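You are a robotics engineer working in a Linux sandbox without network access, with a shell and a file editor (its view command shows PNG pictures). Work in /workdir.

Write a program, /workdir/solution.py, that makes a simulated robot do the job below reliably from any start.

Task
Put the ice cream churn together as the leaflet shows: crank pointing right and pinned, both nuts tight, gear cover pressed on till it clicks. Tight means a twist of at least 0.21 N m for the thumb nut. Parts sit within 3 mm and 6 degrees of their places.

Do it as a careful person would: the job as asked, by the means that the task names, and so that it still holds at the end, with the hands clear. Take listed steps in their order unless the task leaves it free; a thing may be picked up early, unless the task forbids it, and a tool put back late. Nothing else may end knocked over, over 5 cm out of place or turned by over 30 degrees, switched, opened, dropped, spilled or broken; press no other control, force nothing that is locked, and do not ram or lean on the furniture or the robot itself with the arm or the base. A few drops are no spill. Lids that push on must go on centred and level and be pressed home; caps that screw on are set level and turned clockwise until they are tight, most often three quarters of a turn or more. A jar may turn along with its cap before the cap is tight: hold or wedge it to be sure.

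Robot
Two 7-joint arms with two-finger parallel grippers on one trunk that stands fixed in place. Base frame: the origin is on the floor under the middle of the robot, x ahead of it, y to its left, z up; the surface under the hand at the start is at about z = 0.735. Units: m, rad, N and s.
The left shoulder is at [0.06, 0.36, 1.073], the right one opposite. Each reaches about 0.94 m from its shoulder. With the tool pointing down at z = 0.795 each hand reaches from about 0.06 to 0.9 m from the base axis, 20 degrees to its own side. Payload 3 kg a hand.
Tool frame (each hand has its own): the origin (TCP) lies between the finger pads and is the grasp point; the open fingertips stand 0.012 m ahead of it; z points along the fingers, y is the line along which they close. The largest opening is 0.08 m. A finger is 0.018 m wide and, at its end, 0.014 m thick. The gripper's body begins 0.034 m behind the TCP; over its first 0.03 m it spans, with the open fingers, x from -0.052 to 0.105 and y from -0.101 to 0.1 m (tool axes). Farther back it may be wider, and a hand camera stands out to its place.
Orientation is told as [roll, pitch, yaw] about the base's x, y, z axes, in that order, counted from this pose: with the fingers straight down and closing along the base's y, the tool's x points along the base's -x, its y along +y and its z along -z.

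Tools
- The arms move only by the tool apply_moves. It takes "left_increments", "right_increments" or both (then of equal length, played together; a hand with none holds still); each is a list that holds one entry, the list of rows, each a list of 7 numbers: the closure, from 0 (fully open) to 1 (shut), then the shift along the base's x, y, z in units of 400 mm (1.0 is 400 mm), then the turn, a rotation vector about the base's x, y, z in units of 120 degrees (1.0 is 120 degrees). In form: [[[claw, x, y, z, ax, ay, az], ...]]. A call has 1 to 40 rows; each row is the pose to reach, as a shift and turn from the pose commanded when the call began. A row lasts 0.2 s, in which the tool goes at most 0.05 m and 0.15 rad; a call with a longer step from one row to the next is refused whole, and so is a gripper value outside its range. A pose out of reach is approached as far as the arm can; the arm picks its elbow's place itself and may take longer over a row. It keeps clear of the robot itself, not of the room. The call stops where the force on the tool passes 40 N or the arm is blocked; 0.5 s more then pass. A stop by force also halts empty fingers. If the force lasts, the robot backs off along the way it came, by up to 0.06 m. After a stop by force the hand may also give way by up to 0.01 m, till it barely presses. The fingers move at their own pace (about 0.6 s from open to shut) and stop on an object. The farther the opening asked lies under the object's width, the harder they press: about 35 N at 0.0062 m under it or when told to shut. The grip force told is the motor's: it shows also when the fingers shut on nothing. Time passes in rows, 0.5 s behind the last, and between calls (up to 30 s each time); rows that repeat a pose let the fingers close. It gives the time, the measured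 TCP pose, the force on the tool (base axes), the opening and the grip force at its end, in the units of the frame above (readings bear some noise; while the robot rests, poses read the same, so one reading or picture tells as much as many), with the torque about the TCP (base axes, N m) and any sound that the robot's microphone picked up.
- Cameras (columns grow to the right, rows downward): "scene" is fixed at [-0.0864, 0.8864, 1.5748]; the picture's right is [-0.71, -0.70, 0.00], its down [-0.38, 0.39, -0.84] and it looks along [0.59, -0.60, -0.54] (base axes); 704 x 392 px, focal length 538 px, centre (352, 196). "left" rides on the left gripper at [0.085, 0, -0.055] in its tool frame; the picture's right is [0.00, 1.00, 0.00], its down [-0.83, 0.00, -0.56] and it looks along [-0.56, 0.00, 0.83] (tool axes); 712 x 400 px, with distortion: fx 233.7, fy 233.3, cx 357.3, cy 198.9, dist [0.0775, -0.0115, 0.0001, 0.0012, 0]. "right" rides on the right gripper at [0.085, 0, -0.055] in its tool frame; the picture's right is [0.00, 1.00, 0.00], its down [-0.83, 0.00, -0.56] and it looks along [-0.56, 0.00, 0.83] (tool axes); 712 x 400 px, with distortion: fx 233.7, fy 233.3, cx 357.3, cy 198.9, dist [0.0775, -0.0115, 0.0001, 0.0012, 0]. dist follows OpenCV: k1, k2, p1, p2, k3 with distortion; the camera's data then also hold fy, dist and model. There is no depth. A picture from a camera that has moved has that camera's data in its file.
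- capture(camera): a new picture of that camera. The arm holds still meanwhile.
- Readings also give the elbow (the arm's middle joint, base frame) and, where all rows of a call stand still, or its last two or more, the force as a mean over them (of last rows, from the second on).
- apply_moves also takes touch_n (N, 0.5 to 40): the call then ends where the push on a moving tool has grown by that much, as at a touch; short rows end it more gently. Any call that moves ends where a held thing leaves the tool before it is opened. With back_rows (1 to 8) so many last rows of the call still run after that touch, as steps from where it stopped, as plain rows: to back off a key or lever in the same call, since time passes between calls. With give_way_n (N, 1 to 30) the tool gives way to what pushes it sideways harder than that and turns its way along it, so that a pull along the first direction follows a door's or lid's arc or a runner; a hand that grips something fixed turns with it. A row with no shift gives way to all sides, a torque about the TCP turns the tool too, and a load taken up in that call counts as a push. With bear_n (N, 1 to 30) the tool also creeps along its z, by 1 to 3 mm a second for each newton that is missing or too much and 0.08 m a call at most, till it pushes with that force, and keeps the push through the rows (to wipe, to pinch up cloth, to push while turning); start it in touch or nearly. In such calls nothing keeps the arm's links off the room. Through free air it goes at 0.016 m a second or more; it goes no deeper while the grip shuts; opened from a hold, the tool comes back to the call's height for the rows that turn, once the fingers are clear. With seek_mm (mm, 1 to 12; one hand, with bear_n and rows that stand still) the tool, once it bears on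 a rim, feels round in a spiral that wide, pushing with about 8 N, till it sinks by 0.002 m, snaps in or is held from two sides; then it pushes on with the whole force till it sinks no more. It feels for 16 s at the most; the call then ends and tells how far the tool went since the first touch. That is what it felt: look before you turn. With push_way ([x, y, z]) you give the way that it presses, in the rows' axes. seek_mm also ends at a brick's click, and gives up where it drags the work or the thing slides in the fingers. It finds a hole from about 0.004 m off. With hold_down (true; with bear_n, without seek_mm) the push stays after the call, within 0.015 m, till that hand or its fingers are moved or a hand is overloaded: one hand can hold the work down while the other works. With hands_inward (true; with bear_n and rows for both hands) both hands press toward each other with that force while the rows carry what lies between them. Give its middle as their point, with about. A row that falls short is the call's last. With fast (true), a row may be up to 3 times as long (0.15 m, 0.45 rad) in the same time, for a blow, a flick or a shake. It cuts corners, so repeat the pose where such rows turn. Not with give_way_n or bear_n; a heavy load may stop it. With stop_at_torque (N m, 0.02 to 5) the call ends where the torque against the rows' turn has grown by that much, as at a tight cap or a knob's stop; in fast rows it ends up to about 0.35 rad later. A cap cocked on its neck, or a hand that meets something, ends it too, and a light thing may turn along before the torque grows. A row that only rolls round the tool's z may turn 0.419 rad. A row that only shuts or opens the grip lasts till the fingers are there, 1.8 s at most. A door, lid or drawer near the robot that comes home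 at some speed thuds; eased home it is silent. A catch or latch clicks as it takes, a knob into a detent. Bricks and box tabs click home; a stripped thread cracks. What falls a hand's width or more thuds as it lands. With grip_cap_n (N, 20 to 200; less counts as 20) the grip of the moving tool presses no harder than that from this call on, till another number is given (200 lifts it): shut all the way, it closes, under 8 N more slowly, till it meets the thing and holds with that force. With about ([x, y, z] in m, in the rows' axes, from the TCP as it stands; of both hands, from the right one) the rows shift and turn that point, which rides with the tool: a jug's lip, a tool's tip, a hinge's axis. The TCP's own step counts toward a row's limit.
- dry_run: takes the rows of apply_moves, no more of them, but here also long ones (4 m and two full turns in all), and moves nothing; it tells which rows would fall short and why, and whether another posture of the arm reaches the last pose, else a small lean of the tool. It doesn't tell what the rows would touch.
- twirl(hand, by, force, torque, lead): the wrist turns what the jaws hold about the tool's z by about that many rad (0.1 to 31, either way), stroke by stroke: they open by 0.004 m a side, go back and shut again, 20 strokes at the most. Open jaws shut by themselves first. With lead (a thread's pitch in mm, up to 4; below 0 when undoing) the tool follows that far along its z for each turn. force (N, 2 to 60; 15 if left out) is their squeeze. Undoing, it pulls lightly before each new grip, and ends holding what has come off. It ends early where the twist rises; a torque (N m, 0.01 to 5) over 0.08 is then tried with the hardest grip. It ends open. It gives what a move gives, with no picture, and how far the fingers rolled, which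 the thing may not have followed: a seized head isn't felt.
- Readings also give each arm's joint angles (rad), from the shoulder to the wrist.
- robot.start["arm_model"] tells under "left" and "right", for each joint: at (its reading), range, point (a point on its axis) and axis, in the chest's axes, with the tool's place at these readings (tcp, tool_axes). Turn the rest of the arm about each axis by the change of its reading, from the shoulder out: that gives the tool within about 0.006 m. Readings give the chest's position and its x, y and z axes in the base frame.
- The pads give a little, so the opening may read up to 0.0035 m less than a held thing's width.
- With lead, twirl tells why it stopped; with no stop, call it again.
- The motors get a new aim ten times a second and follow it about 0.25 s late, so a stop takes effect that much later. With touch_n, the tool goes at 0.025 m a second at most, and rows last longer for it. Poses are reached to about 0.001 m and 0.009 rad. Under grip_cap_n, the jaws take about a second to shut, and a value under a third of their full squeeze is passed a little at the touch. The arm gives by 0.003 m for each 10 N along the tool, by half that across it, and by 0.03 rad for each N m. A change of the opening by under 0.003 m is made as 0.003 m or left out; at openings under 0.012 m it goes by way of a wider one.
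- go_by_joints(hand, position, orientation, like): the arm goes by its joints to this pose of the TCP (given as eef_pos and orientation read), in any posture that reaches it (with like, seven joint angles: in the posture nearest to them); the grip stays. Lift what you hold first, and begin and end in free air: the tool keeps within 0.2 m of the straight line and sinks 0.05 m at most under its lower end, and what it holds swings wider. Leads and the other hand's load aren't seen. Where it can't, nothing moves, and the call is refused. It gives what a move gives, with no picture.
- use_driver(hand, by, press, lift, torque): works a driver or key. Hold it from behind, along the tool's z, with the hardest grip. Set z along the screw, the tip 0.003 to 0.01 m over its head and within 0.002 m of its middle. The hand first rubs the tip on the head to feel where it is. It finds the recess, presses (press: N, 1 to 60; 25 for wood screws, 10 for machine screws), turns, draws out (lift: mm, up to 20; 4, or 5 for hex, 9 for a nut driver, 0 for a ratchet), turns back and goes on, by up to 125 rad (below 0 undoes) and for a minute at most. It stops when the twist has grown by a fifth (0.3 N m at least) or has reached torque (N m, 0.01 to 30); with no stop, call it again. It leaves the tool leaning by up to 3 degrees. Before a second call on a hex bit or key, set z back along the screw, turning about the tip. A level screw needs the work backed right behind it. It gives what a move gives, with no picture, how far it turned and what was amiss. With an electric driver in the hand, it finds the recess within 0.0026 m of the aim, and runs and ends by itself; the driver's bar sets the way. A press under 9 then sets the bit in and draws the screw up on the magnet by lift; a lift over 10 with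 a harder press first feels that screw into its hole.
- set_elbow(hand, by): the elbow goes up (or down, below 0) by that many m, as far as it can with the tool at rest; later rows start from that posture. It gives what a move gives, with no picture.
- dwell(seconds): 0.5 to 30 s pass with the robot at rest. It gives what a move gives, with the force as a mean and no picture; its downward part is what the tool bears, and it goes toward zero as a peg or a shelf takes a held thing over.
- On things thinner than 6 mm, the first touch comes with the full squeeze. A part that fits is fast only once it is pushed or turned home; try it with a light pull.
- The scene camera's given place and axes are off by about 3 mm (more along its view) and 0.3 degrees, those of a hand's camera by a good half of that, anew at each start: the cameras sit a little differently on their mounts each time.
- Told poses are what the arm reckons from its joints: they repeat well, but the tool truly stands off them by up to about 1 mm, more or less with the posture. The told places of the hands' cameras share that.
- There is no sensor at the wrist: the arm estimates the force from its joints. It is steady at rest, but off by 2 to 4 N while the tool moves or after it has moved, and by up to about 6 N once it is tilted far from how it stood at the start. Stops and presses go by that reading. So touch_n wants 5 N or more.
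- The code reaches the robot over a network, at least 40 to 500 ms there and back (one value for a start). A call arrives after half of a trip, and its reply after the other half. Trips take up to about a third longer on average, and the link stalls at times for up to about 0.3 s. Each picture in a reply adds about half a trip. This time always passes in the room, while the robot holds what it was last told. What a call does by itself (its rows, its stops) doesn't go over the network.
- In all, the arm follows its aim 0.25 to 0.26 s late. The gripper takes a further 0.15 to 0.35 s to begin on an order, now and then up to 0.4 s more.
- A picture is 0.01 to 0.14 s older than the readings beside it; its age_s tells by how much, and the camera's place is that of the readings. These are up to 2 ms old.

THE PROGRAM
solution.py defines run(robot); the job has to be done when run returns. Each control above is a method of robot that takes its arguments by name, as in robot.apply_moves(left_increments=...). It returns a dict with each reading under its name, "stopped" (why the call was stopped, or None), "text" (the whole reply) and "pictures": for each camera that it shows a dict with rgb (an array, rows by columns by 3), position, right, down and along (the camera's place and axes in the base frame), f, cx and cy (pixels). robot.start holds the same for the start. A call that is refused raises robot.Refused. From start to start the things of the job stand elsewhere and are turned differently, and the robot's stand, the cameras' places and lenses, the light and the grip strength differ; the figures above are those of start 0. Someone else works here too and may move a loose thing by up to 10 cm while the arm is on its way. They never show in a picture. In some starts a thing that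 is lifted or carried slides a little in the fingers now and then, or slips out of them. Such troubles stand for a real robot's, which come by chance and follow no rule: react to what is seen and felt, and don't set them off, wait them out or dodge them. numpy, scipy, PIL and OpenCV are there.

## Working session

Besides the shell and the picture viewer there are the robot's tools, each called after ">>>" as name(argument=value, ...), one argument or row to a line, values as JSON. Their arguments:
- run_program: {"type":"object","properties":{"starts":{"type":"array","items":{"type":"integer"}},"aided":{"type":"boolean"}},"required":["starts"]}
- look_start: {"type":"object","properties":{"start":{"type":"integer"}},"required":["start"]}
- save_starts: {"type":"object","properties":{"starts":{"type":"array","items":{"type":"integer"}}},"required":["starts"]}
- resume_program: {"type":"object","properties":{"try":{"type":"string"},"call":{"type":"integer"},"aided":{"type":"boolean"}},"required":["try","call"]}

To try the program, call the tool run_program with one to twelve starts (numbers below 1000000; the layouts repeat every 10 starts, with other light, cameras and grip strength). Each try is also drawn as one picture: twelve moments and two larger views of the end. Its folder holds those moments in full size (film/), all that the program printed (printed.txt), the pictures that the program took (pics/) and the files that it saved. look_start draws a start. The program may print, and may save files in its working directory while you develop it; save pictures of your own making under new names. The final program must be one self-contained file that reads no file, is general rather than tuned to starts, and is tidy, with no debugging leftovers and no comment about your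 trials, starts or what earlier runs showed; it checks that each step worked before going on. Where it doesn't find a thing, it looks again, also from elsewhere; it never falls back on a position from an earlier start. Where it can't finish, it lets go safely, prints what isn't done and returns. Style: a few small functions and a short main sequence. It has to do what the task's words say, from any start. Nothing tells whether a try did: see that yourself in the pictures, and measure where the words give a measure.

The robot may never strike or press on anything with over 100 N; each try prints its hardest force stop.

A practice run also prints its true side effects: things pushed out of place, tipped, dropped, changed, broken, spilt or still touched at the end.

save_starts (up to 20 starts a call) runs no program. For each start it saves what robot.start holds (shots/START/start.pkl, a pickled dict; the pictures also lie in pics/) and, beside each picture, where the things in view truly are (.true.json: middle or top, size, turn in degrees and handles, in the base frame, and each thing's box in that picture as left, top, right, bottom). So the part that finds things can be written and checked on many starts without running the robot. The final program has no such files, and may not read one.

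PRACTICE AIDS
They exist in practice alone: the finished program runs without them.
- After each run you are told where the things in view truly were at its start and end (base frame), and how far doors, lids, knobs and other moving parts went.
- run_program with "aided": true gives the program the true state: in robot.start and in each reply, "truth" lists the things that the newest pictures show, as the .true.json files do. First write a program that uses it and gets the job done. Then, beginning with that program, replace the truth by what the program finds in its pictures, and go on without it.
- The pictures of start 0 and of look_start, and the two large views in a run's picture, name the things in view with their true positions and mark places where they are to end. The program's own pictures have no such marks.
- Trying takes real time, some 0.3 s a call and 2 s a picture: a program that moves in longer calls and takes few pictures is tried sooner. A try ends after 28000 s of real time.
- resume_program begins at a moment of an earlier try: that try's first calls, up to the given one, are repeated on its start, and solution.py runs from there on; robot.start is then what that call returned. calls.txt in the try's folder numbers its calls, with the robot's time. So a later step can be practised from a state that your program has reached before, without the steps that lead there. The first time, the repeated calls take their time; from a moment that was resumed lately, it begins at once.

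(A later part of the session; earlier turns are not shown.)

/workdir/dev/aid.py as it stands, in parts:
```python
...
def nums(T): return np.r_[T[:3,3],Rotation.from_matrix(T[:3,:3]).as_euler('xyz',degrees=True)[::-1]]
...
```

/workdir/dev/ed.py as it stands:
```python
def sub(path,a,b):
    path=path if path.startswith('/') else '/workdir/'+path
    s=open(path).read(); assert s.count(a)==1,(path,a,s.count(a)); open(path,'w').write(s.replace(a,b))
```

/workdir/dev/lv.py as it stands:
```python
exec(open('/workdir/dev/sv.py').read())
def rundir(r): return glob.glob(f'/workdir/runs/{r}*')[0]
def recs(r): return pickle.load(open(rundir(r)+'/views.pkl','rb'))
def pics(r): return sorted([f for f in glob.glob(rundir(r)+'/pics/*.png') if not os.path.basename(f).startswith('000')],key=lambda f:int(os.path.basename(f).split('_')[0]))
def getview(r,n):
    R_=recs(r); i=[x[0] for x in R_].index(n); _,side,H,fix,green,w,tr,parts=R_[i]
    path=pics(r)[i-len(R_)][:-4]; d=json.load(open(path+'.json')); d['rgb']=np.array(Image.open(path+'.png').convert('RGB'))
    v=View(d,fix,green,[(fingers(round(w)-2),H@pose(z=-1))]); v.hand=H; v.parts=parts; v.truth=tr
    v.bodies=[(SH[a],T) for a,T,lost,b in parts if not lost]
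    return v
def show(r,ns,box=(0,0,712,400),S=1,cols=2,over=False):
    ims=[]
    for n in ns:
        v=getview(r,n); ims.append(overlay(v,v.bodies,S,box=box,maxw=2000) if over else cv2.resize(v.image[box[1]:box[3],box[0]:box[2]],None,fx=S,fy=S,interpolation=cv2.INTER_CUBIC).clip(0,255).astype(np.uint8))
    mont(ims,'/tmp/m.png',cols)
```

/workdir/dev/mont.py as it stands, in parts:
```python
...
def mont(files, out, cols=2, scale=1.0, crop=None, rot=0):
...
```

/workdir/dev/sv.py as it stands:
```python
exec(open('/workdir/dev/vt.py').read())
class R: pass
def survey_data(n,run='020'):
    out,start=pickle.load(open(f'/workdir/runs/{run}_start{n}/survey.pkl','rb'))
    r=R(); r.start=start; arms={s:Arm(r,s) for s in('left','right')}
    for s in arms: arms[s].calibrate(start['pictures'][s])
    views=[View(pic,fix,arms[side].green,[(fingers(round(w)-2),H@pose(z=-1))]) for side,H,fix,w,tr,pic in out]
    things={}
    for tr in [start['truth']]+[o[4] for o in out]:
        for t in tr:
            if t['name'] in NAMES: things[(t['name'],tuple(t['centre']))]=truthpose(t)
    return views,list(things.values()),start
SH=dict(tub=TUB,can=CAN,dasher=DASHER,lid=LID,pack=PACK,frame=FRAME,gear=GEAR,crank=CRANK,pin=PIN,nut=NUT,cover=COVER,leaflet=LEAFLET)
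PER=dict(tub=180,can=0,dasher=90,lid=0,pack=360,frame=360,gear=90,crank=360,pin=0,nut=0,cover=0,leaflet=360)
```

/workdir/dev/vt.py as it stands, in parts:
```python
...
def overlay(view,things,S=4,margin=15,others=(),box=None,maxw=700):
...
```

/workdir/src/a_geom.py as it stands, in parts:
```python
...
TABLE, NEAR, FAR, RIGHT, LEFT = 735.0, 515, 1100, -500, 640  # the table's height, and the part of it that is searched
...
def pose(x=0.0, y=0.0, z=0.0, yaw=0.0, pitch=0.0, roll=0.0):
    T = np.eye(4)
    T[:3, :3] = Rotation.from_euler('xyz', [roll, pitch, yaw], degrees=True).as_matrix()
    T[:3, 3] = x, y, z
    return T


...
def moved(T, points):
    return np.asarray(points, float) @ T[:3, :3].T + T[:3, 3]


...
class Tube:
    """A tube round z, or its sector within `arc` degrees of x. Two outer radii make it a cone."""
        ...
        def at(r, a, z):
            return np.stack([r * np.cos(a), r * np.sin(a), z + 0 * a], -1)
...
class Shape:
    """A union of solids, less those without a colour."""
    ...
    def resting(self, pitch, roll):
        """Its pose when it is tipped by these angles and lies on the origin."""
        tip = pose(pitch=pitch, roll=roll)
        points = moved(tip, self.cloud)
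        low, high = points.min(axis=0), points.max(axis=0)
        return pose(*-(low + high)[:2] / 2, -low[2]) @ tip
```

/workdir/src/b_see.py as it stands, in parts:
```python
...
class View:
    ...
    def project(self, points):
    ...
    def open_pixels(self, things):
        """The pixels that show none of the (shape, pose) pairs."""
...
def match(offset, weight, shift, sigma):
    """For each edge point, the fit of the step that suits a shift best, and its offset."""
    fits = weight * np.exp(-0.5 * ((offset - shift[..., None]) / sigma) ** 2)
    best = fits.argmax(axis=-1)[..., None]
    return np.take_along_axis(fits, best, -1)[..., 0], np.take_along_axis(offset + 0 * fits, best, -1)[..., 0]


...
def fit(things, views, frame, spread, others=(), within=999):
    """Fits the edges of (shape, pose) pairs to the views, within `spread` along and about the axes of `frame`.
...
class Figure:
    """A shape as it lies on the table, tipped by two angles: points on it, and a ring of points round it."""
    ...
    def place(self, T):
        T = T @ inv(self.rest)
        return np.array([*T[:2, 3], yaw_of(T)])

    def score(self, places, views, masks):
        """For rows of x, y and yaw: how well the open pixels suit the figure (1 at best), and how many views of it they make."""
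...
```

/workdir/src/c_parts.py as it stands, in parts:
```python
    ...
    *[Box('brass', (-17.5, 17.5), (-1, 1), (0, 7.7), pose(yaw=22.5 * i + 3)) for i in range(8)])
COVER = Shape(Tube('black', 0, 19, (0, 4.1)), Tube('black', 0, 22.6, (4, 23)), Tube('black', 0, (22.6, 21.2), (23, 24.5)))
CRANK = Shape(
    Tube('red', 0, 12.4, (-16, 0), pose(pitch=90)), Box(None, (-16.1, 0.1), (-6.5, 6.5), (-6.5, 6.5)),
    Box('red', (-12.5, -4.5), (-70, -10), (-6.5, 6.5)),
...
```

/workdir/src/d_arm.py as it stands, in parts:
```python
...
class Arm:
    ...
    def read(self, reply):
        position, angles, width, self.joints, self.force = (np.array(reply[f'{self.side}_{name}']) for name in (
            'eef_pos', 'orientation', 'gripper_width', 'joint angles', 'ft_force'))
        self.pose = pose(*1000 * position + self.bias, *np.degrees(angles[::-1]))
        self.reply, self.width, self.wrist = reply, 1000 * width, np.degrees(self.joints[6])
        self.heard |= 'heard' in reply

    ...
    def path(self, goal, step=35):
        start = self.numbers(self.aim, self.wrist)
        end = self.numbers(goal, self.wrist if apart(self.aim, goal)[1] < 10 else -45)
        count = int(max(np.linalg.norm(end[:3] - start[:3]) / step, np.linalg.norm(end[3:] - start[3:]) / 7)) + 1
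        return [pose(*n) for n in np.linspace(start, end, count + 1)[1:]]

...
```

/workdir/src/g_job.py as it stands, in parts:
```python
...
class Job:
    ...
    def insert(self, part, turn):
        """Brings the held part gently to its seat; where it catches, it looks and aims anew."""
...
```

```bash
cd /workdir && F='STAGED|RECOVER|find|take|PUT|SHOVE|DRAG|PULL|CHECK|LEAN|left the|blocked|====='; echo 77; grep -E "$F" runs/051_start77/log.txt | cut -c1-170 | sed -n 6,45p; echo 75; awk '/===== pin/{p=1} p' runs/051_start75/log.txt | grep -E "$F" | cut -c1-170 | head -30; echo 78; awk '/===== frame/{p=1} p' runs/051_start78/log.txt | grep -E "$F" | cut -c1-170 | head -30; echo 74;  awk '/===== crank/{p=1} p' runs/051_start74/log.txt | grep -E "$F" | cut -c1-170 | head -8
```

```text
77
#60 find tub wide (726.0 83.6 809.2) yaw 2 tilt 0 true-est (-1.0 0.4 -0.2) yaw 0 tilt 0/0
#60 ===== can t=149 cpu 66
#60 take can left (878.9 286.4 823.0 -10.5 -12.0 0.0) -> (725.5 84.1 836.9 -43.4 -12.0 0.0) cpu 67
#73 STAGED DROP can (839.7 235.7 988.0 -18.8 -12.1 -0.0) up 165
#74 RECOVER staged 1
#84 CHECK lost ['can', 'lid']
#86 find can wide (685.0 212.8 772.7) yaw 174 tilt 90 
#86 find lid wide (736.1 293.3 746.0) yaw -169 tilt 0 
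#98 find can near (683.9 213.1 772.7) yaw 174 tilt 90 true-est (0.1 -0.1 0.3) yaw 0 tilt 90/90
#110 find lid near (735.6 293.7 746.0) yaw 152 tilt 0 true-est (0.4 -0.7 -0.0) yaw 0 tilt 0/0
#110 SHOVE can (683.9 213.1 772.7) yaw 174 tilt 90
#116   DRAGGED left (692.7 220.0 824.9 -89.8 -36.0 0.0) -> (802.7 221.0 815.2 -89.7 -35.9 -0.2) F (-2.2 2.9 8.0)
#129 find can near (781.0 195.0 772.7) yaw 156 tilt 90 true-est (-0.0 0.0 0.3) yaw 0 tilt 90/90
#129 SHOVE can (781.0 195.0 772.7) yaw 156 tilt 90
#135   DRAGGED left (789.7 200.8 824.8 -90.2 -48.2 0.4) -> (819.9 218.4 821.0 -90.1 -48.1 0.3) F (-2.3 2.5 7.3)
#148 find can near (801.0 191.4 772.7) yaw 155 tilt 90 true-est (0.0 -0.4 0.3) yaw 0 tilt 90/90
#148 SHOVE can (801.0 191.4 772.7) yaw 155 tilt 90
#154   DRAGGED left (810.4 189.9 822.2 60.0 11.7 0.0) -> (828.0 221.3 818.7 60.0 11.9 -0.1) F (-2.1 1.3 8.4)
#168 find can near (809.2 201.4 772.7) yaw 155 tilt 90 true-est (-0.2 -0.4 0.3) yaw 0 tilt 90/90
#168 SHOVE can (809.2 201.4 772.7) yaw 155 tilt 90
#174   DRAGGED left (818.2 197.8 822.3 60.1 -0.1 -0.3) -> (842.2 222.1 822.1 60.0 0.0 -0.1) F (-1.5 2.0 7.6)
#188 find can near (826.1 211.4 772.7) yaw 155 tilt 90 true-est (-0.1 -0.4 0.3) yaw 0 tilt 90/90
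#188 SHOVE can (826.1 211.4 772.7) yaw 155 tilt 90
#195   DRAGGED left (832.6 206.3 824.0 -150.1 12.1 0.3) -> (865.9 215.6 824.7 -150.1 12.0 0.3) F (-3.7 1.0 10.2)
#208 find can near (853.7 213.2 772.7) yaw 156 tilt 90 true-est (0.3 -0.2 0.3) yaw 0 tilt 90/90
#208 SHOVE can (853.7 213.2 772.7) yaw 156 tilt 90
#215   DRAGGED left (859.4 210.1 824.6 -179.8 12.2 0.0) -> (877.2 240.0 823.6 -179.8 12.2 0.3) F (-1.0 0.7 8.2)
#228 find can near (865.7 230.5 772.7) yaw 156 tilt 90 true-est (-0.7 -0.5 0.3) yaw 0 tilt 90/90
#228 SHOVE can (865.7 230.5 772.7) yaw 156 tilt 90
#234   DRAGGED left (869.1 226.3 824.7 0.3 -24.2 0.6) -> (879.3 259.1 824.2 0.5 -24.2 -0.2) F (1.6 -1.6 9.4)
#247 find can near (866.6 244.6 772.7) yaw 156 tilt 90 true-est (0.4 0.4 0.3) yaw 0 tilt 90/90
#247 SHOVE can (866.7 244.6 772.7) yaw 156 tilt 90
#253   DRAGGED left (873.1 245.8 823.6 -60.0 -24.0 0.3) -> (872.4 210.3 823.4 -59.9 -23.9 0.3) F (-2.1 2.4 8.3)
#266 find can near (871.5 226.5 772.7) yaw 156 tilt 90 true-est (-0.5 -0.5 0.3) yaw 0 tilt 90/90
#266 SHOVE can (871.5 226.5 772.7) yaw 156 tilt 90
#272   DRAGGED left (874.7 222.7 824.9 0.3 -24.3 -0.3) -> (875.9 256.4 824.5 0.4 -24.3 -0.7) F (4.1 -1.7 9.3)
#285 find can near (865.9 246.4 772.7) yaw 156 tilt 90 true-est (0.1 -0.4 0.3) yaw 0 tilt 90/90
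#285 SHOVE can (866.0 246.4 772.7) yaw 156 tilt 90
#291   DRAGGED left (872.2 242.4 823.3 0.2 -12.3 0.1) -> (880.7 208.7 822.9 0.2 -12.1 0.3) F (-2.6 2.4 10.1)
#304 find can near (870.2 203.6 772.7) yaw 156 tilt 90 true-est (-0.2 -0.6 0.3) yaw 0 tilt 90/90
75
#770 ===== pin t=1863 cpu 279
#770 take pin right (625.6 -67.0 771.3 88.9 -12.0 0.0) -> (626.0 80.4 898.8 32.7 -12.0 0.0) cpu 280
#782 STAGED DROP pin (624.8 -50.7 936.3 82.7 -12.0 -0.0) up 165
#783 RECOVER staged 9
#798 find pin wide (606.3 -34.1 742.0) yaw 157 tilt 90 
#809 find pin near (606.1 -33.6 742.0) yaw 156 tilt 90 true-est (-0.1 -0.4 1.0) yaw 0 tilt 90/90
#809 SHOVE pin (606.1 -33.5 742.0) yaw 157 tilt 90
#815   DRAGGED right (592.6 -30.9 764.0 -179.8 48.1 0.1) -> (557.5 -40.6 753.1 -179.7 47.7 0.3) F (2.2 0.3 1.1)
#829 find pin near (606.8 -32.5 742.0) yaw 156 tilt 90 true-est (-0.8 -0.5 0.0) yaw 0 tilt 90/90
#829 SHOVE pin (606.8 -32.5 742.0) yaw 156 tilt 90
#835   DRAGGED right (592.0 -29.5 763.7 -180.0 48.1 -0.4) -> (558.1 -39.6 752.5 -179.9 47.8 -0.2) F (1.9 3.0 1.8)
#849 find pin near (606.6 -32.9 742.0) yaw 154 tilt 90 true-est (0.4 -0.1 0.0) yaw 0 tilt 90/90
#849 SHOVE pin (606.6 -32.9 742.0) yaw 155 tilt 90
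#855   DRAGGED right (592.7 -29.9 763.4 -179.8 48.2 -0.3) -> (558.7 -39.8 752.0 -179.6 47.9 -0.1) F (2.5 0.7 2.1)
#869 find pin near (606.9 -32.9 742.0) yaw 154 tilt 90 true-est (0.1 -0.1 0.0) yaw 0 tilt 90/90
#869 SHOVE pin (606.9 -32.9 742.0) yaw 154 tilt 90
#875   DRAGGED right (593.2 -30.2 763.9 179.8 48.4 -0.4) -> (560.1 -39.8 749.6 179.9 48.3 -0.2) F (5.7 1.6 5.4)
#889 find pin near (606.8 -33.1 742.0) yaw 155 tilt 90 true-est (0.2 0.1 0.0) yaw 0 tilt 90/90
#889 SHOVE pin (606.8 -33.1 742.0) yaw 155 tilt 90
#895   DRAGGED right (592.4 -30.2 763.7 180.0 48.4 0.0) -> (558.3 -39.4 752.2 -179.8 48.1 0.2) F (3.0 0.5 2.8)
#909 find pin near (606.9 -33.0 742.0) yaw 154 tilt 90 true-est (0.1 -0.0 0.0) yaw 0 tilt 90/90
#909 SHOVE pin (606.9 -33.0 742.0) yaw 154 tilt 90
#915   DRAGGED right (592.8 -29.6 763.7 -179.9 48.1 0.0) -> (558.5 -38.6 752.4 -179.8 47.8 0.1) F (1.1 0.5 2.4)
#929 find pin near (607.2 -33.0 742.0) yaw 154 tilt 90 true-est (-0.2 -0.0 0.0) yaw 0 tilt 90/90
#929 SHOVE pin (607.2 -33.0 742.0) yaw 155 tilt 90
#935   DRAGGED right (594.0 -30.5 763.0 -179.7 48.1 0.0) -> (559.0 -39.8 751.4 -179.6 47.8 0.1) F (1.7 -0.1 2.0)
#949 find pin near (607.8 -32.3 742.0) yaw 158 tilt 90 true-est (-0.8 -0.7 0.0) yaw 0 tilt 90/90
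#949 SHOVE pin (607.8 -32.3 742.0) yaw 159 tilt 90
#955   DRAGGED right (593.8 -29.4 763.0 179.9 48.1 -0.3) -> (560.6 -38.9 748.8 180.0 48.0 -0.2) F (4.7 3.6 3.3)
#969 find pin near (607.8 -33.2 742.0) yaw 155 tilt 90 true-est (0.2 0.2 0.0) yaw 0 tilt 90/90
78
#246 ===== frame t=614 cpu 130
#265 take frame right (849.9 -166.6 753.7 -1.4 -18.0 -0.0) -> (687.2 81.1 881.6 -2.1 -18.0 0.0) cpu 136
#278 STAGED DROP frame (850.2 -166.9 866.8 -1.4 -18.0 0.0) up 113
#279 RECOVER staged 3
#292 find frame wide (859.4 -166.9 745.3) yaw -1 tilt 0 
#303 find frame near (860.0 -167.3 745.3) yaw -1 tilt 0 true-est (-0.0 -0.7 -0.3) yaw 0 tilt 0/0
#322 take frame right (850.3 -167.0 753.7 -1.3 -18.0 0.0) -> (686.7 81.1 881.6 -2.1 -18.0 0.0) cpu 149
#329 CHECK lost ['frame']
#329 RECOVER something has been moved
#340 find frame wide (930.1 -107.6 745.3) yaw -2 tilt 0 
#351 find frame near (931.3 -108.0 745.3) yaw -2 tilt 0 true-est (-0.3 -1.0 -0.3) yaw -0 tilt 0/0
#351 SHOVE frame (931.3 -108.0 745.3) yaw -2 tilt 0
#357   DRAGGED right (870.2 -109.1 762.9 30.2 -24.3 -0.2) -> (871.2 -178.2 761.1 30.2 -24.5 -0.1) F (-3.1 2.9 12.3)
#370 find frame near (928.8 -137.5 745.3) yaw 26 tilt 0 true-est (0.2 -1.5 -0.3) yaw -0 tilt 0/0
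#389 take frame right (878.9 -161.8 755.4 26.1 -24.0 0.0) -> (641.0 82.9 883.3 -2.1 -24.0 0.0) cpu 164
#405     r (639.3 86.3 914.6 -3.0 -25.4 3.1) F (-1.0 1.6 -1.2) w0.0 the held thing left the tool 
#405 RECOVER stopped in row 4 (right hand): the held thing left the tool; the commanded pose is now the measured one
#411 CHECK lost ['tub', 'frame']
#418 find tub wide (707.1 82.0 809.2) yaw -18 tilt 0 true-est (0.9 -1.0 -0.2) yaw 1 tilt 0/0
#418 find frame wide LOST
#432 find frame wide LOST
#442 RECOVER the frame is not on its seat
#451 find frame wide LOST
#465 find frame wide LOST
#475 RECOVER the frame is not on its seat
#486 find frame wide LOST
#500 find frame wide LOST
#510 RECOVER the frame is not on its seat
#519 find frame wide LOST
#533 find frame wide LOST
74
#782 ===== crank t=2019 cpu 294
#782 take crank right (641.3 -129.1 755.4 91.9 -6.0 -0.0) -> (642.4 54.1 884.0 90.0 -6.0 0.0) cpu 295
#795 STAGED DROP crank (629.3 -68.1 920.4 91.4 -6.0 0.1) up 165
#796 RECOVER staged 6
#809 find crank wide LOST
#823 find crank wide LOST
#833 RECOVER the crank is not on its seat
#842 find crank wide LOST
```

```bash
cd /workdir && export OMP_NUM_THREADS=1 OPENBLAS_NUM_THREADS=1 && grep -H -E "find cover near" runs/*/log.txt | sed 's/true-est.*tilt/T/' | cut -c1-110 | grep -v "T 0/0"; cat > /tmp/a.py <<'EOF'
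exec(open('/workdir/dev/lv.py').read())
def last(r,n,k=3): return [x[0] for x in recs(r) if x[0]<=n][-k:]
ims=[]
for r,n in [('051_start79',649),('051_start79',678),('051_start79',707),('049_start69',1380)]:
    for m in last(r,n):
        v=getview(r,m); c=np.array([t for t in v.truth if t['name']=='gear cover'][0]['centre'])*1000; c=v.project(c).astype(int)
        x0=np.clip(c[0]-65,0,712-130); y0=np.clip(c[1]-55,0,400-110)
        im=v.image[y0:y0+110,x0:x0+130]; im=255*(im/255)**0.6
        ims.append(cv2.resize(im,None,fx=2.8,fy=2.8,interpolation=cv2.INTER_CUBIC).clip(0,255).astype(np.uint8))
mont(ims,'/tmp/m.png',3)
EOF
python3 /tmp/a.py
```

```text
runs/031_start4/log.txt:#125 find cover near (727.9 -336.9 747.3) tilt 180 
runs/032_start4/log.txt:#550 find cover near (643.9 -296.4 757.6) yaw 179 tilt 90 T 90/90
runs/032_start4/log.txt:#585 find cover near (645.4 -296.2 757.6) yaw -178 tilt 90 T 90/90
runs/032_start4/log.txt:#621 find cover near (641.8 -296.7 757.6) yaw 4 tilt 90 T 90/90
runs/049_start61/log.txt:#495 find cover near (660.8 -324.2 747.3) yaw -17 tilt 180 T 180/180
runs/049_start61/log.txt:#524 find cover near (672.8 -331.5 757.6) yaw 30 tilt 90 T 90/90
runs/049_start69/log.txt:#1380 find cover near (660.1 -85.3 747.3) yaw 39 tilt 180 T 180/180
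runs/051_start70/log.txt:#663 find cover near (992.4 44.2 747.3) yaw 8 tilt 180 T 0/180
runs/051_start70/log.txt:#685 find cover near (992.8 44.0 747.3) yaw 6 tilt 180 T 0/180
runs/051_start70/log.txt:#707 find cover near (992.8 44.0 747.3) yaw 16 tilt 180 T 0/180
runs/051_start70/log.txt:#729 find cover near (992.9 44.2 747.3) yaw 16 tilt 180 T 0/180
runs/051_start75/log.txt:#682 find cover near (588.6 -9.3 757.6) yaw -114 tilt 90 T 90/90
runs/051_start79/log.txt:#649 find cover near (640.2 -279.3 747.3) yaw 64 tilt 180 T 0/180
runs/051_start79/log.txt:#678 find cover near (632.1 -255.3 747.3) yaw 101 tilt 180 T 180/180
runs/051_start79/log.txt:#707 find cover near (672.9 -246.9 757.6) yaw 150 tilt 90 T 90/90
runs/051_start79/log.txt:#800 find cover near (672.9 -247.4 757.6) yaw 150 tilt 90 T 90/90
runs/051_start79/log.txt:#904 find cover near (670.3 -245.5 757.6) yaw -31 tilt 90 T 90/90
runs/051_start79/log.txt:#1036 find cover near (668.4 -244.6 757.6) yaw -32 tilt 90 T 90/90
```

View /tmp/m.png

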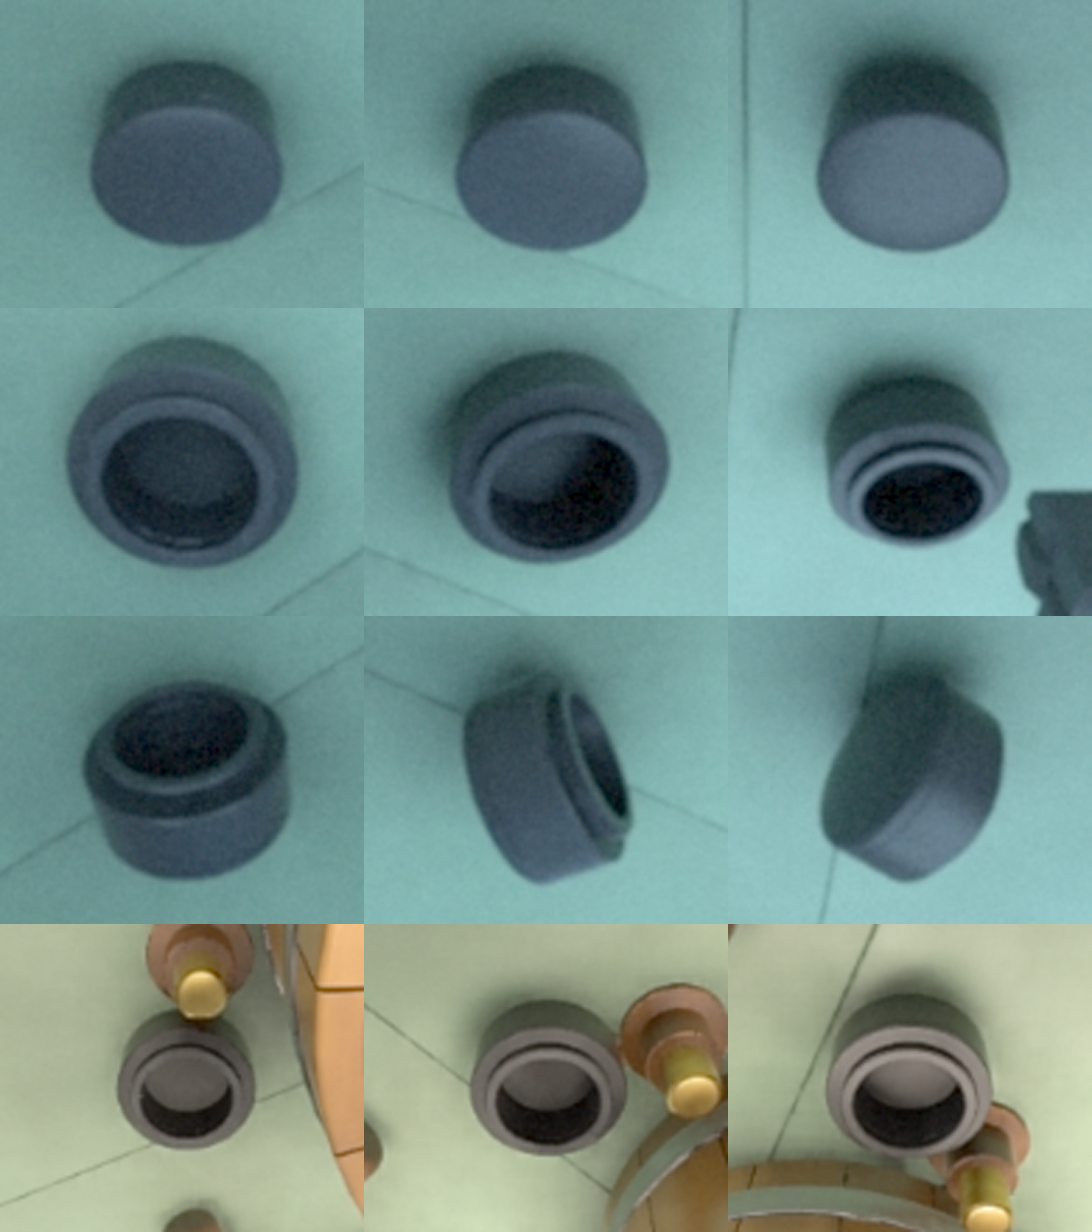

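```bash
cd /workdir && export OMP_NUM_THREADS=1 OPENBLAS_NUM_THREADS=1 && python3 - <<'EOF'
import re,glob,collections
C=collections.Counter()
for f in sorted(glob.glob('runs/0[45]*/log.txt')):
    for l in open(f):
        m=re.match(r'#(\d+) find (\w+) near .* tilt (\d+)/(\d+)',l)
        if m:
            a,b=int(m[3]),int(m[4]); C[m[2],a//10*10,abs(a-b)>15]+=1
            if abs(a-b)>15: print(f,l.strip()[:120])
print(sorted(C.items()))
EOF
cat > /tmp/a.py <<'EOF'
exec(open('/workdir/dev/lv.py').read())
import re
def last(r,n,k=3): return [x[0] for x in recs(r) if x[0]<=n][-k:]
def mk(ri,dep,rp=19): return Shape(Tube('black', 0, rp, (0, 4.1)), Tube('black', 0, 22.6, (4, 23)), Tube('black', 0, (22.6, 21.2), (23, 24.5)), Tube(None,0,ri,(-0.1,dep)))
cases=[('051_start79',678),('049_start69',1380),('049_start61',495)]
for ri,dep,rp in [(14.5,20,19),(15,20,19),(15.5,20,19),(16,20,19),(15,18,19),(15,22,19),(15,20,18.3),(15,20,19.6)]:
    sh=mk(ri,dep,rp); out=[]
    for r,n in cases:
        vs=[getview(r,m) for m in last(r,n)]; c=np.array([t for t in vs[0].truth if t['name']=='gear cover'][0]['centre'])*1000
        T=pose(*c[:2],TABLE)@sh.resting(180,0); out.append(fit([(sh,T)],vs,pose(*c),(2,2,0,0,0,0),vs[0].bodies)[1])
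    print(ri,dep,rp,np.round(out,3).tolist())
EOF
python3 /tmp/a.py
```

```text
runs/049_start66/log.txt #279 find can near (676.1 553.3 784.0) yaw -120 tilt 0 true-est (0.9 0.7 -0.0) yaw 0 tilt 180/0
runs/051_start70/log.txt #663 find cover near (992.4 44.2 747.3) yaw 8 tilt 180 true-est (2.6 0.8 -0.3) yaw 0 tilt 0/180
runs/051_start70/log.txt #685 find cover near (992.8 44.0 747.3) yaw 6 tilt 180 true-est (2.2 1.0 -0.3) yaw 0 tilt 0/180
runs/051_start70/log.txt #707 find cover near (992.8 44.0 747.3) yaw 16 tilt 180 true-est (2.2 1.0 -0.3) yaw 0 tilt 0/180
runs/051_start70/log.txt #729 find cover near (992.9 44.2 747.3) yaw 16 tilt 180 true-est (2.1 0.8 -0.3) yaw 0 tilt 0/180
runs/051_start79/log.txt #649 find cover near (640.2 -279.3 747.3) yaw 64 tilt 180 true-est (-0.2 -0.7 -0.3) yaw 0 tilt 0/180
[(('can', 0, False), 10), (('can', 90, False), 30), (('can', 180, True), 1), (('cover', 0, False), 2), (('cover', 0, True), 5), (('cover', 90, False), 6), (('cover', 180, False), 3), (('crank', 0, False), 6), (('dasher', 0, False), 12), (('dasher', 90, False), 1), (('frame', 0, False), 16), (('gear', 0, False), 13), (('gear', 110, False), 1), (('lid', 0, False), 9), (('nut', 0, False), 37), (('nut', 90, False), 14), (('nut', 180, False), 4), (('pack', 0, False), 30), (('pack', 90, False), 60), (('pin', 0, False), 2), (('pin', 90, False), 21)]
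14.5 20 19 [0.56, 0.666, 0.618]
15 20 19 [0.616, 0.729, 0.681]
15.5 20 19 [0.593, 0.744, 0.688]
16 20 19 [0.526, 0.697, 0.632]
15 18 19 [0.624, 0.751, 0.692]
15 22 19 [0.61, 0.707, 0.68]
15 20 18.3 [0.639, 0.768, 0.751]
15 20 19.6 [0.56, 0.699, 0.596]
```

```bash
cd /workdir && export OMP_NUM_THREADS=1 OPENBLAS_NUM_THREADS=1 && cat > /tmp/a.py <<'EOF'
exec(open('/workdir/dev/lv.py').read())
import re
def last(r,n,k=3): return [x[0] for x in recs(r) if x[0]<=n][-k:]
def mk(ri,dep,rp=19,h=4): return Shape(Tube('black', 0, rp, (0, h+0.1)), Tube('black', 0, 22.6, (h, 23)), Tube('black', 0, (22.6, 21.2), (23, 24.5)), Tube(None,0,ri,(-0.1,dep)))
cases=[('051_start79',678),('049_start69',1380),('049_start61',495)]
for a in [(15.2,18,18.3,4),(15.2,16,18.3,4),(15.2,19,18.3,4),(15.2,18,17.8,4),(15.2,18,18.3,5),(15.2,18,18.3,3)]:
    sh=mk(*a); out=[]
    for r,n in cases:
        vs=[getview(r,m) for m in last(r,n)]; c=np.array([t for t in vs[0].truth if t['name']=='gear cover'][0]['centre'])*1000
        T=pose(*c[:2],TABLE)@sh.resting(180,0); out.append(fit([(sh,T)],vs,pose(*c),(2,2,0,0,0,0),vs[0].bodies)[1])
    print(a,np.round(out,3).tolist())
sh=mk(15.2,18,18.3,4)
for f in sorted(glob.glob('/workdir/runs/0[45]*/log.txt')):
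    r=f.split('/')[-2]
    for l in open(f):
        m=re.match(r'#(\d+) find cover near \((\S+) (\S+) \S+ yaw (\S+) .* tilt (\d+)/(\d+)',l)
        if m and os.path.exists(rundir(r)+'/views.pkl'):
            n=int(m[1]); vs=[getview(r,k) for k in last(r,n)]; others=vs[0].bodies; masks=[v.open_pixels(others) for v in vs]; out=[]
            for rest,dy in ([((90,0),0),((90,0),180)] if m[6]=='90' else [((0,0),0),((180,0),0)]):
                F=Figure(sh,0,*rest); p=np.array([float(m[2]),float(m[3]),float(m[4])+dy]); mo,q=fit([(sh,F.at(p))],vs,pose(*p[:2],TABLE),(2.5,2.5,0,0,0,4),others); p=F.place(mo@F.at(p))
                out.append('%s+%d q %.2f s %.2f'%(rest[0],dy,q,F.score(p[None],vs,masks)[0][0]))
            print(r,n,'true',m[5],out)
EOF
python3 /tmp/a.py
```

```text
(15.2, 18, 18.3, 4) [0.644, 0.797, 0.768]
(15.2, 16, 18.3, 4) [0.625, 0.762, 0.746]
(15.2, 19, 18.3, 4) [0.65, 0.8, 0.781]
(15.2, 18, 17.8, 4) [0.616, 0.792, 0.74]
(15.2, 18, 18.3, 5) [0.632, 0.771, 0.722]
(15.2, 18, 18.3, 3) [0.563, 0.749, 0.7]
041_start12 365 true 0 ['0+0 q 0.54 s 0.57', '180+0 q 0.30 s 0.66']
049_start61 495 true 180 ['0+0 q 0.37 s 0.50', '180+0 q 0.77 s 0.52']
049_start61 524 true 90 ['90+0 q 0.69 s 0.54', '90+180 q 0.55 s 0.53']
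049_start69 1380 true 180 ['0+0 q 0.48 s 0.48', '180+0 q 0.80 s 0.55']
049_start69 1418 true 0 ['0+0 q 0.63 s 0.57', '180+0 q 0.28 s 0.66']
051_start70 663 true 0 ['0+0 q 0.56 s 0.38', '180+0 q 0.42 s 0.34']
051_start70 685 true 0 ['0+0 q 0.57 s 0.39', '180+0 q 0.42 s 0.33']
051_start70 707 true 0 ['0+0 q 0.54 s 0.41', '180+0 q 0.42 s 0.33']
051_start70 729 true 0 ['0+0 q 0.57 s 0.39', '180+0 q 0.44 s 0.33']
051_start75 682 true 90 ['90+0 q 0.57 s 0.51', '90+180 q 0.38 s 0.49']
051_start79 649 true 0 ['0+0 q 0.48 s 0.54', '180+0 q 0.31 s 0.63']
051_start79 678 true 180 ['0+0 q 0.31 s 0.46', '180+0 q 0.64 s 0.50']
051_start79 707 true 90 ['90+0 q 0.46 s 0.39', '90+180 q 0.51 s 0.47']
051_start79 800 true 90 ['90+0 q 0.51 s 0.41', '90+180 q 0.53 s 0.49']
051_start79 904 true 90 ['90+0 q 0.53 s 0.48', '90+180 q 0.49 s 0.43']
051_start79 1036 true 90 ['90+0 q 0.50 s 0.48', '90+180 q 0.44 s 0.43']
```

```bash
cd /workdir && export OMP_NUM_THREADS=1 OPENBLAS_NUM_THREADS=1 && python3 - <<'EOF'
import sys; sys.path.insert(0,'/workdir/dev')
from ed import sub
sub('src/c_parts.py',"COVER = Shape(Tube('black', 0, 19, (0, 4.1)), Tube('black', 0, 22.6, (4, 23)), Tube('black', 0, (22.6, 21.2), (23, 24.5)))",
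"""COVER = Shape(
    Tube('black', 0, 18.4, (0, 4.1)), Tube('black', 0, 22.6, (4, 23)), Tube('black', 0, (22.6, 21.2), (23, 24.5)),
    Tube(None, 0, 15.2, (-0.1, 19)))""")
EOF
awk '/^#904/{p=1} p' runs/051_start79/log.txt | cut -c1-170 | head -40; cat > /tmp/a.py <<'EOF'
exec(open('/workdir/dev/lv.py').read())
def last(r,n,k=3): return [x[0] for x in recs(r) if x[0]<=n][-k:]
ims=[]; r='051_start79'
for n,pl in [(707,(672.9,-246.9,330)),(904,(670.3,-245.5,-31))]:
    vs=[getview(r,m) for m in last(r,n)]; F=Figure(COVER,0,90,0); T=F.at(np.array(pl))
    for sp in ((2.5,2.5,0,0,0,6),(2.5,2.5,1,8,8,8)):
        mo,q=fit([(COVER,T)],vs,pose(*moved(T,COVER.middle)),sp); print(q,nums(mo@T),(mo@T)[:3,2],moved(mo@T,COVER.middle))
    print([t for t in vs[0].truth if t['name']=='gear cover'])
    for v in vs:
        v.image=255*(v.image/255)**0.6; ims.append(overlay(v,[(COVER,mo@T)],4,maxw=380))
mont(ims,'/tmp/m.png',3)
EOF
python3 /tmp/a.py
```

```text
#904 find cover near (670.3 -245.5 757.6) yaw -31 tilt 90 true-est (1.7 -1.5 0.4) yaw 0 tilt 90/90
#915 find tub wide (722.1 88.7 809.2) yaw 5 tilt 0 true-est (-0.1 -1.7 -0.2) yaw -0 tilt 0/0
#915 take cover right (674.4 -247.9 759.8 -30.7 42.0 0.0) -> (720.3 85.9 896.5 50.4 -48.0 -0.0) cpu 340
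#917   meas cover q0.53 d (0.0 0.1 0.3 -0.0) true-est (1.4 -1.3 0.4) yaw 0 tilt 90/90
#920   meas cover q0.52 d (0.0 -0.1 0.0 -0.0) true-est (1.5 -1.1 0.4) yaw 0 tilt 90/90
#924   took w44.9
#928   held cover q0.63 d (2.2 0.1 -1.6 0.3 -0.3 -0.0) true-est (-1.2 -2.5 0.4) yaw 0 tilt 0/0
#928   churn d (-0.0 -0.8 -0.5) true-est (-0.1 -0.9 -0.2) yaw 0
#930     r (718.3 83.0 900.5 50.1 -47.5 -0.2) F (-1.1 -2.1 0.6) w44.9 TOUCH 
#932   BEAR 20 moved (1.1 1.0 -1.9)
#937   held cover q0.39 d (-0.7 -0.0 -0.6 0.0 0.0 -0.0) true-est (-1.6 -3.1 1.4) yaw 0 tilt 9/1
#937   churn d (-0.1 -0.3 0.1) true-est (-0.0 -0.7 -0.2) yaw 0
#939     r (719.3 83.4 898.7 49.9 -47.4 0.0) F (-1.0 -1.8 0.1) w44.6 TOUCH 
#946   held cover q0.35 d (-0.3 -0.1 0.1 0.1 0.0 0.0) true-est (-0.8 -2.5 1.9) yaw 0 tilt 10/1
#946   churn d (-0.1 -0.1 0.0) true-est (0.0 -0.6 -0.2) yaw 0
#948     r (719.4 83.0 898.7 51.6 -47.5 0.9) F (-1.7 -2.3 0.6) w44.6 TOUCH 
#955   held cover q0.32 d (0.2 0.1 0.6 -0.0 0.1 -0.0) true-est (-0.4 -2.8 1.2) yaw 0 tilt 11/2
#955   churn d (0.2 0.3 -0.0) true-est (-0.1 -0.9 -0.2) yaw 0
#957     r (717.5 83.0 898.7 46.7 -47.9 0.5) F (-1.7 -1.7 1.6) w44.9 TOUCH 
#964   held cover q0.33 d (-0.0 0.1 0.2 -0.0 0.1 -0.0) true-est (-0.2 -1.8 1.7) yaw 0 tilt 11/1
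#964   churn d (-0.3 -0.6 -0.1) true-est (0.1 -0.3 -0.2) yaw 0
#966     r (718.4 84.2 898.8 49.2 -47.7 0.2) F (-1.1 -1.7 0.6) w44.9 TOUCH 
#973   held cover q0.34 d (-0.2 0.0 0.0 -0.0 0.1 0.0) true-est (-0.5 -2.2 1.1) yaw 0 tilt 11/1
#973   churn d (0.0 0.1 0.0) true-est (0.1 -0.4 -0.2) yaw 0
#975     r (719.2 82.3 898.3 49.3 -47.9 0.3) F (-0.6 -1.2 -0.9) w44.9 TOUCH 
#982   held cover q0.35 d (-0.1 0.0 0.2 -0.0 0.1 -0.0) true-est (-0.9 -2.1 1.8) yaw 0 tilt 12/1
#982   churn d (-0.0 0.0 0.1) true-est (0.1 -0.4 -0.2) yaw 0
#984     r (721.1 85.4 899.3 49.6 -48.3 -0.1) F (-1.5 -1.9 -0.3) w44.9 TOUCH 
#986   BEAR 20 moved (0.4 0.9 -1.3)
#991   held cover q0.46 d (0.8 -0.0 1.3 0.0 0.5 -0.0) true-est (-0.0 -2.0 0.6) yaw 0 tilt 7/2
#991   churn d (-0.1 -0.2 -0.0) true-est (0.2 -0.2 -0.2) yaw 0
#993     r (721.6 82.0 899.6 49.4 -49.0 0.3) F (-2.5 -1.5 -0.5) w44.6 TOUCH 
#1000   held cover q0.52 d (0.3 -0.1 0.0 0.1 0.3 0.0) true-est (0.3 -2.1 0.8) yaw 0 tilt 6/2
#1000   churn d (-0.3 0.0 -0.0) true-est (0.5 -0.2 -0.2) yaw 0
#1002     r (717.2 85.3 899.0 49.0 -49.4 0.6) F (-0.7 -2.0 -0.3) w44.9 TOUCH 
#1009   held cover q0.55 d (0.1 -0.0 0.0 0.0 0.3 0.0) true-est (0.3 -1.9 0.5) yaw 0 tilt 5/2
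#1009   churn d (0.0 -0.1 -0.0) true-est (0.4 -0.1 -0.2) yaw 0
#1011     r (716.9 81.5 898.9 49.1 -48.9 0.3) F (-0.9 -1.5 0.0) w44.9 TOUCH 
#1014   BEAR 30 moved (0.3 0.3 -1.7)
#1016 RECOVER the cover does not go in
0.513016293071127 [ 660.2 -239.5  757.6    0.    90.    31.7] [ 0.9 -0.5  0. ] [ 670.6 -245.9  757.6]
0.517793064865996 [ 660.4 -239.4  757.4  -30.3   89.     1.8] [ 0.8 -0.5  0. ] [ 670.7 -245.9  757.6]
[{'name': 'gear cover', 'centre': [0.671, -0.247, 0.758], 'size': [0.046, 0.046, 0.025], 'yaw': 59.0, 'tilt': 90, 'foot_top_z': [0.731, 0.785]}]
0.5320525592165092 [ 660.4 -239.4  757.6    0.    90.    31.7] [ 0.9 -0.5  0. ] [ 670.8 -245.8  757.6]
0.5452492511368967 [ 660.6 -239.4  757.1  -30.6   89.1    1.3] [ 0.8 -0.5  0. ] [ 671.  -245.9  757.3]
[{'name': 'gear cover', 'centre': [0.672, -0.247, 0.758], 'size': [0.046, 0.046, 0.025], 'yaw': 59.0, 'tilt': 90, 'foot_top_z': [0.732, 0.784]}]<sys>:0: UserWarning: Gimbal lock detected. Setting third angle to zero since it is not possible to uniquely determine all angles.
```

View /tmp/m.png

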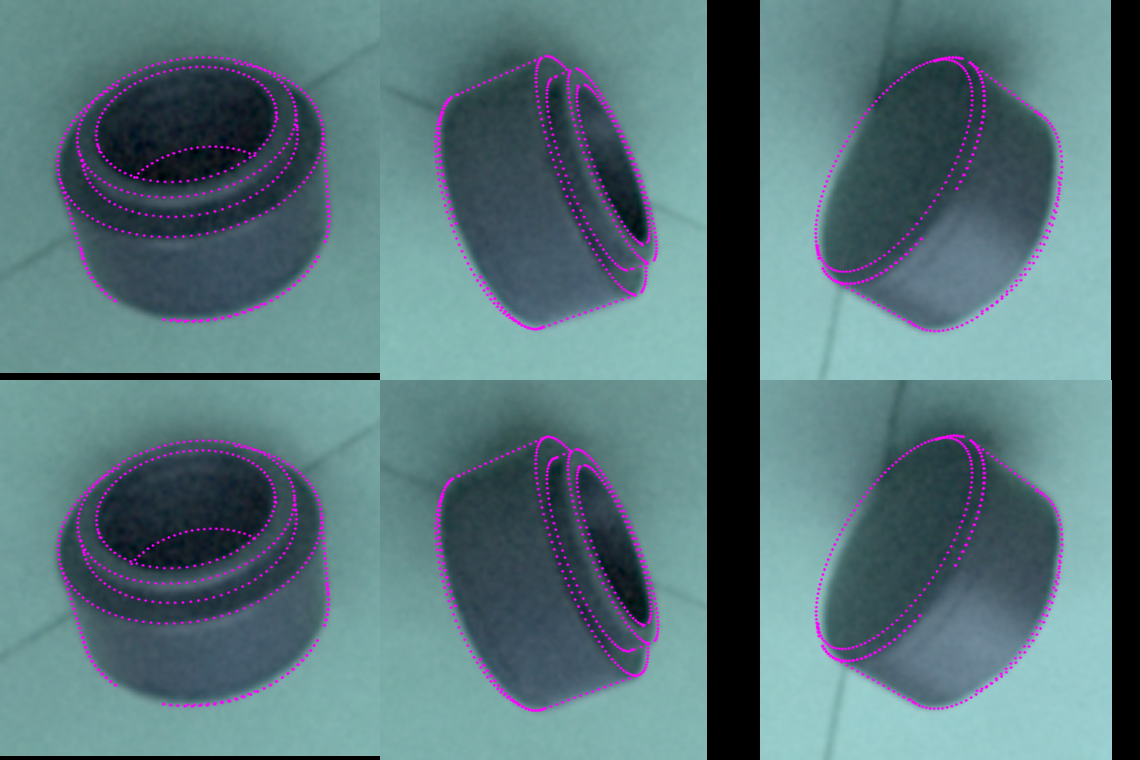

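```bash
cd /workdir; ls; wc -l src/*.py; ls runs | tail -5
```

```text
dev
pics
runs
shots
solution.py
src
start0
states
  192 src/a_geom.py
  243 src/b_see.py
  170 src/c_parts.py
  163 src/d_arm.py
  216 src/e_plan.py
  138 src/f_bench.py
  407 src/g_job.py
 1529 total
051_start75
051_start76
051_start77
051_start78
051_start79
ctx7: dislodge (pull tub by ear) works on robot (039_start7).
ctx7: lying pack stood up OK (040_start18); grazing grips cost +4.
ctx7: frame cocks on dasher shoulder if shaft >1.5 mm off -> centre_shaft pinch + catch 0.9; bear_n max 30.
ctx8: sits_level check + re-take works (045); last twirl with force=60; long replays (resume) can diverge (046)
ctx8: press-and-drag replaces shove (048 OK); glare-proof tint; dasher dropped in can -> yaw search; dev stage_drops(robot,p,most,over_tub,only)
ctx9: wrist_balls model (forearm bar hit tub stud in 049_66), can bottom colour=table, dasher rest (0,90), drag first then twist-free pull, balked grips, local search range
```

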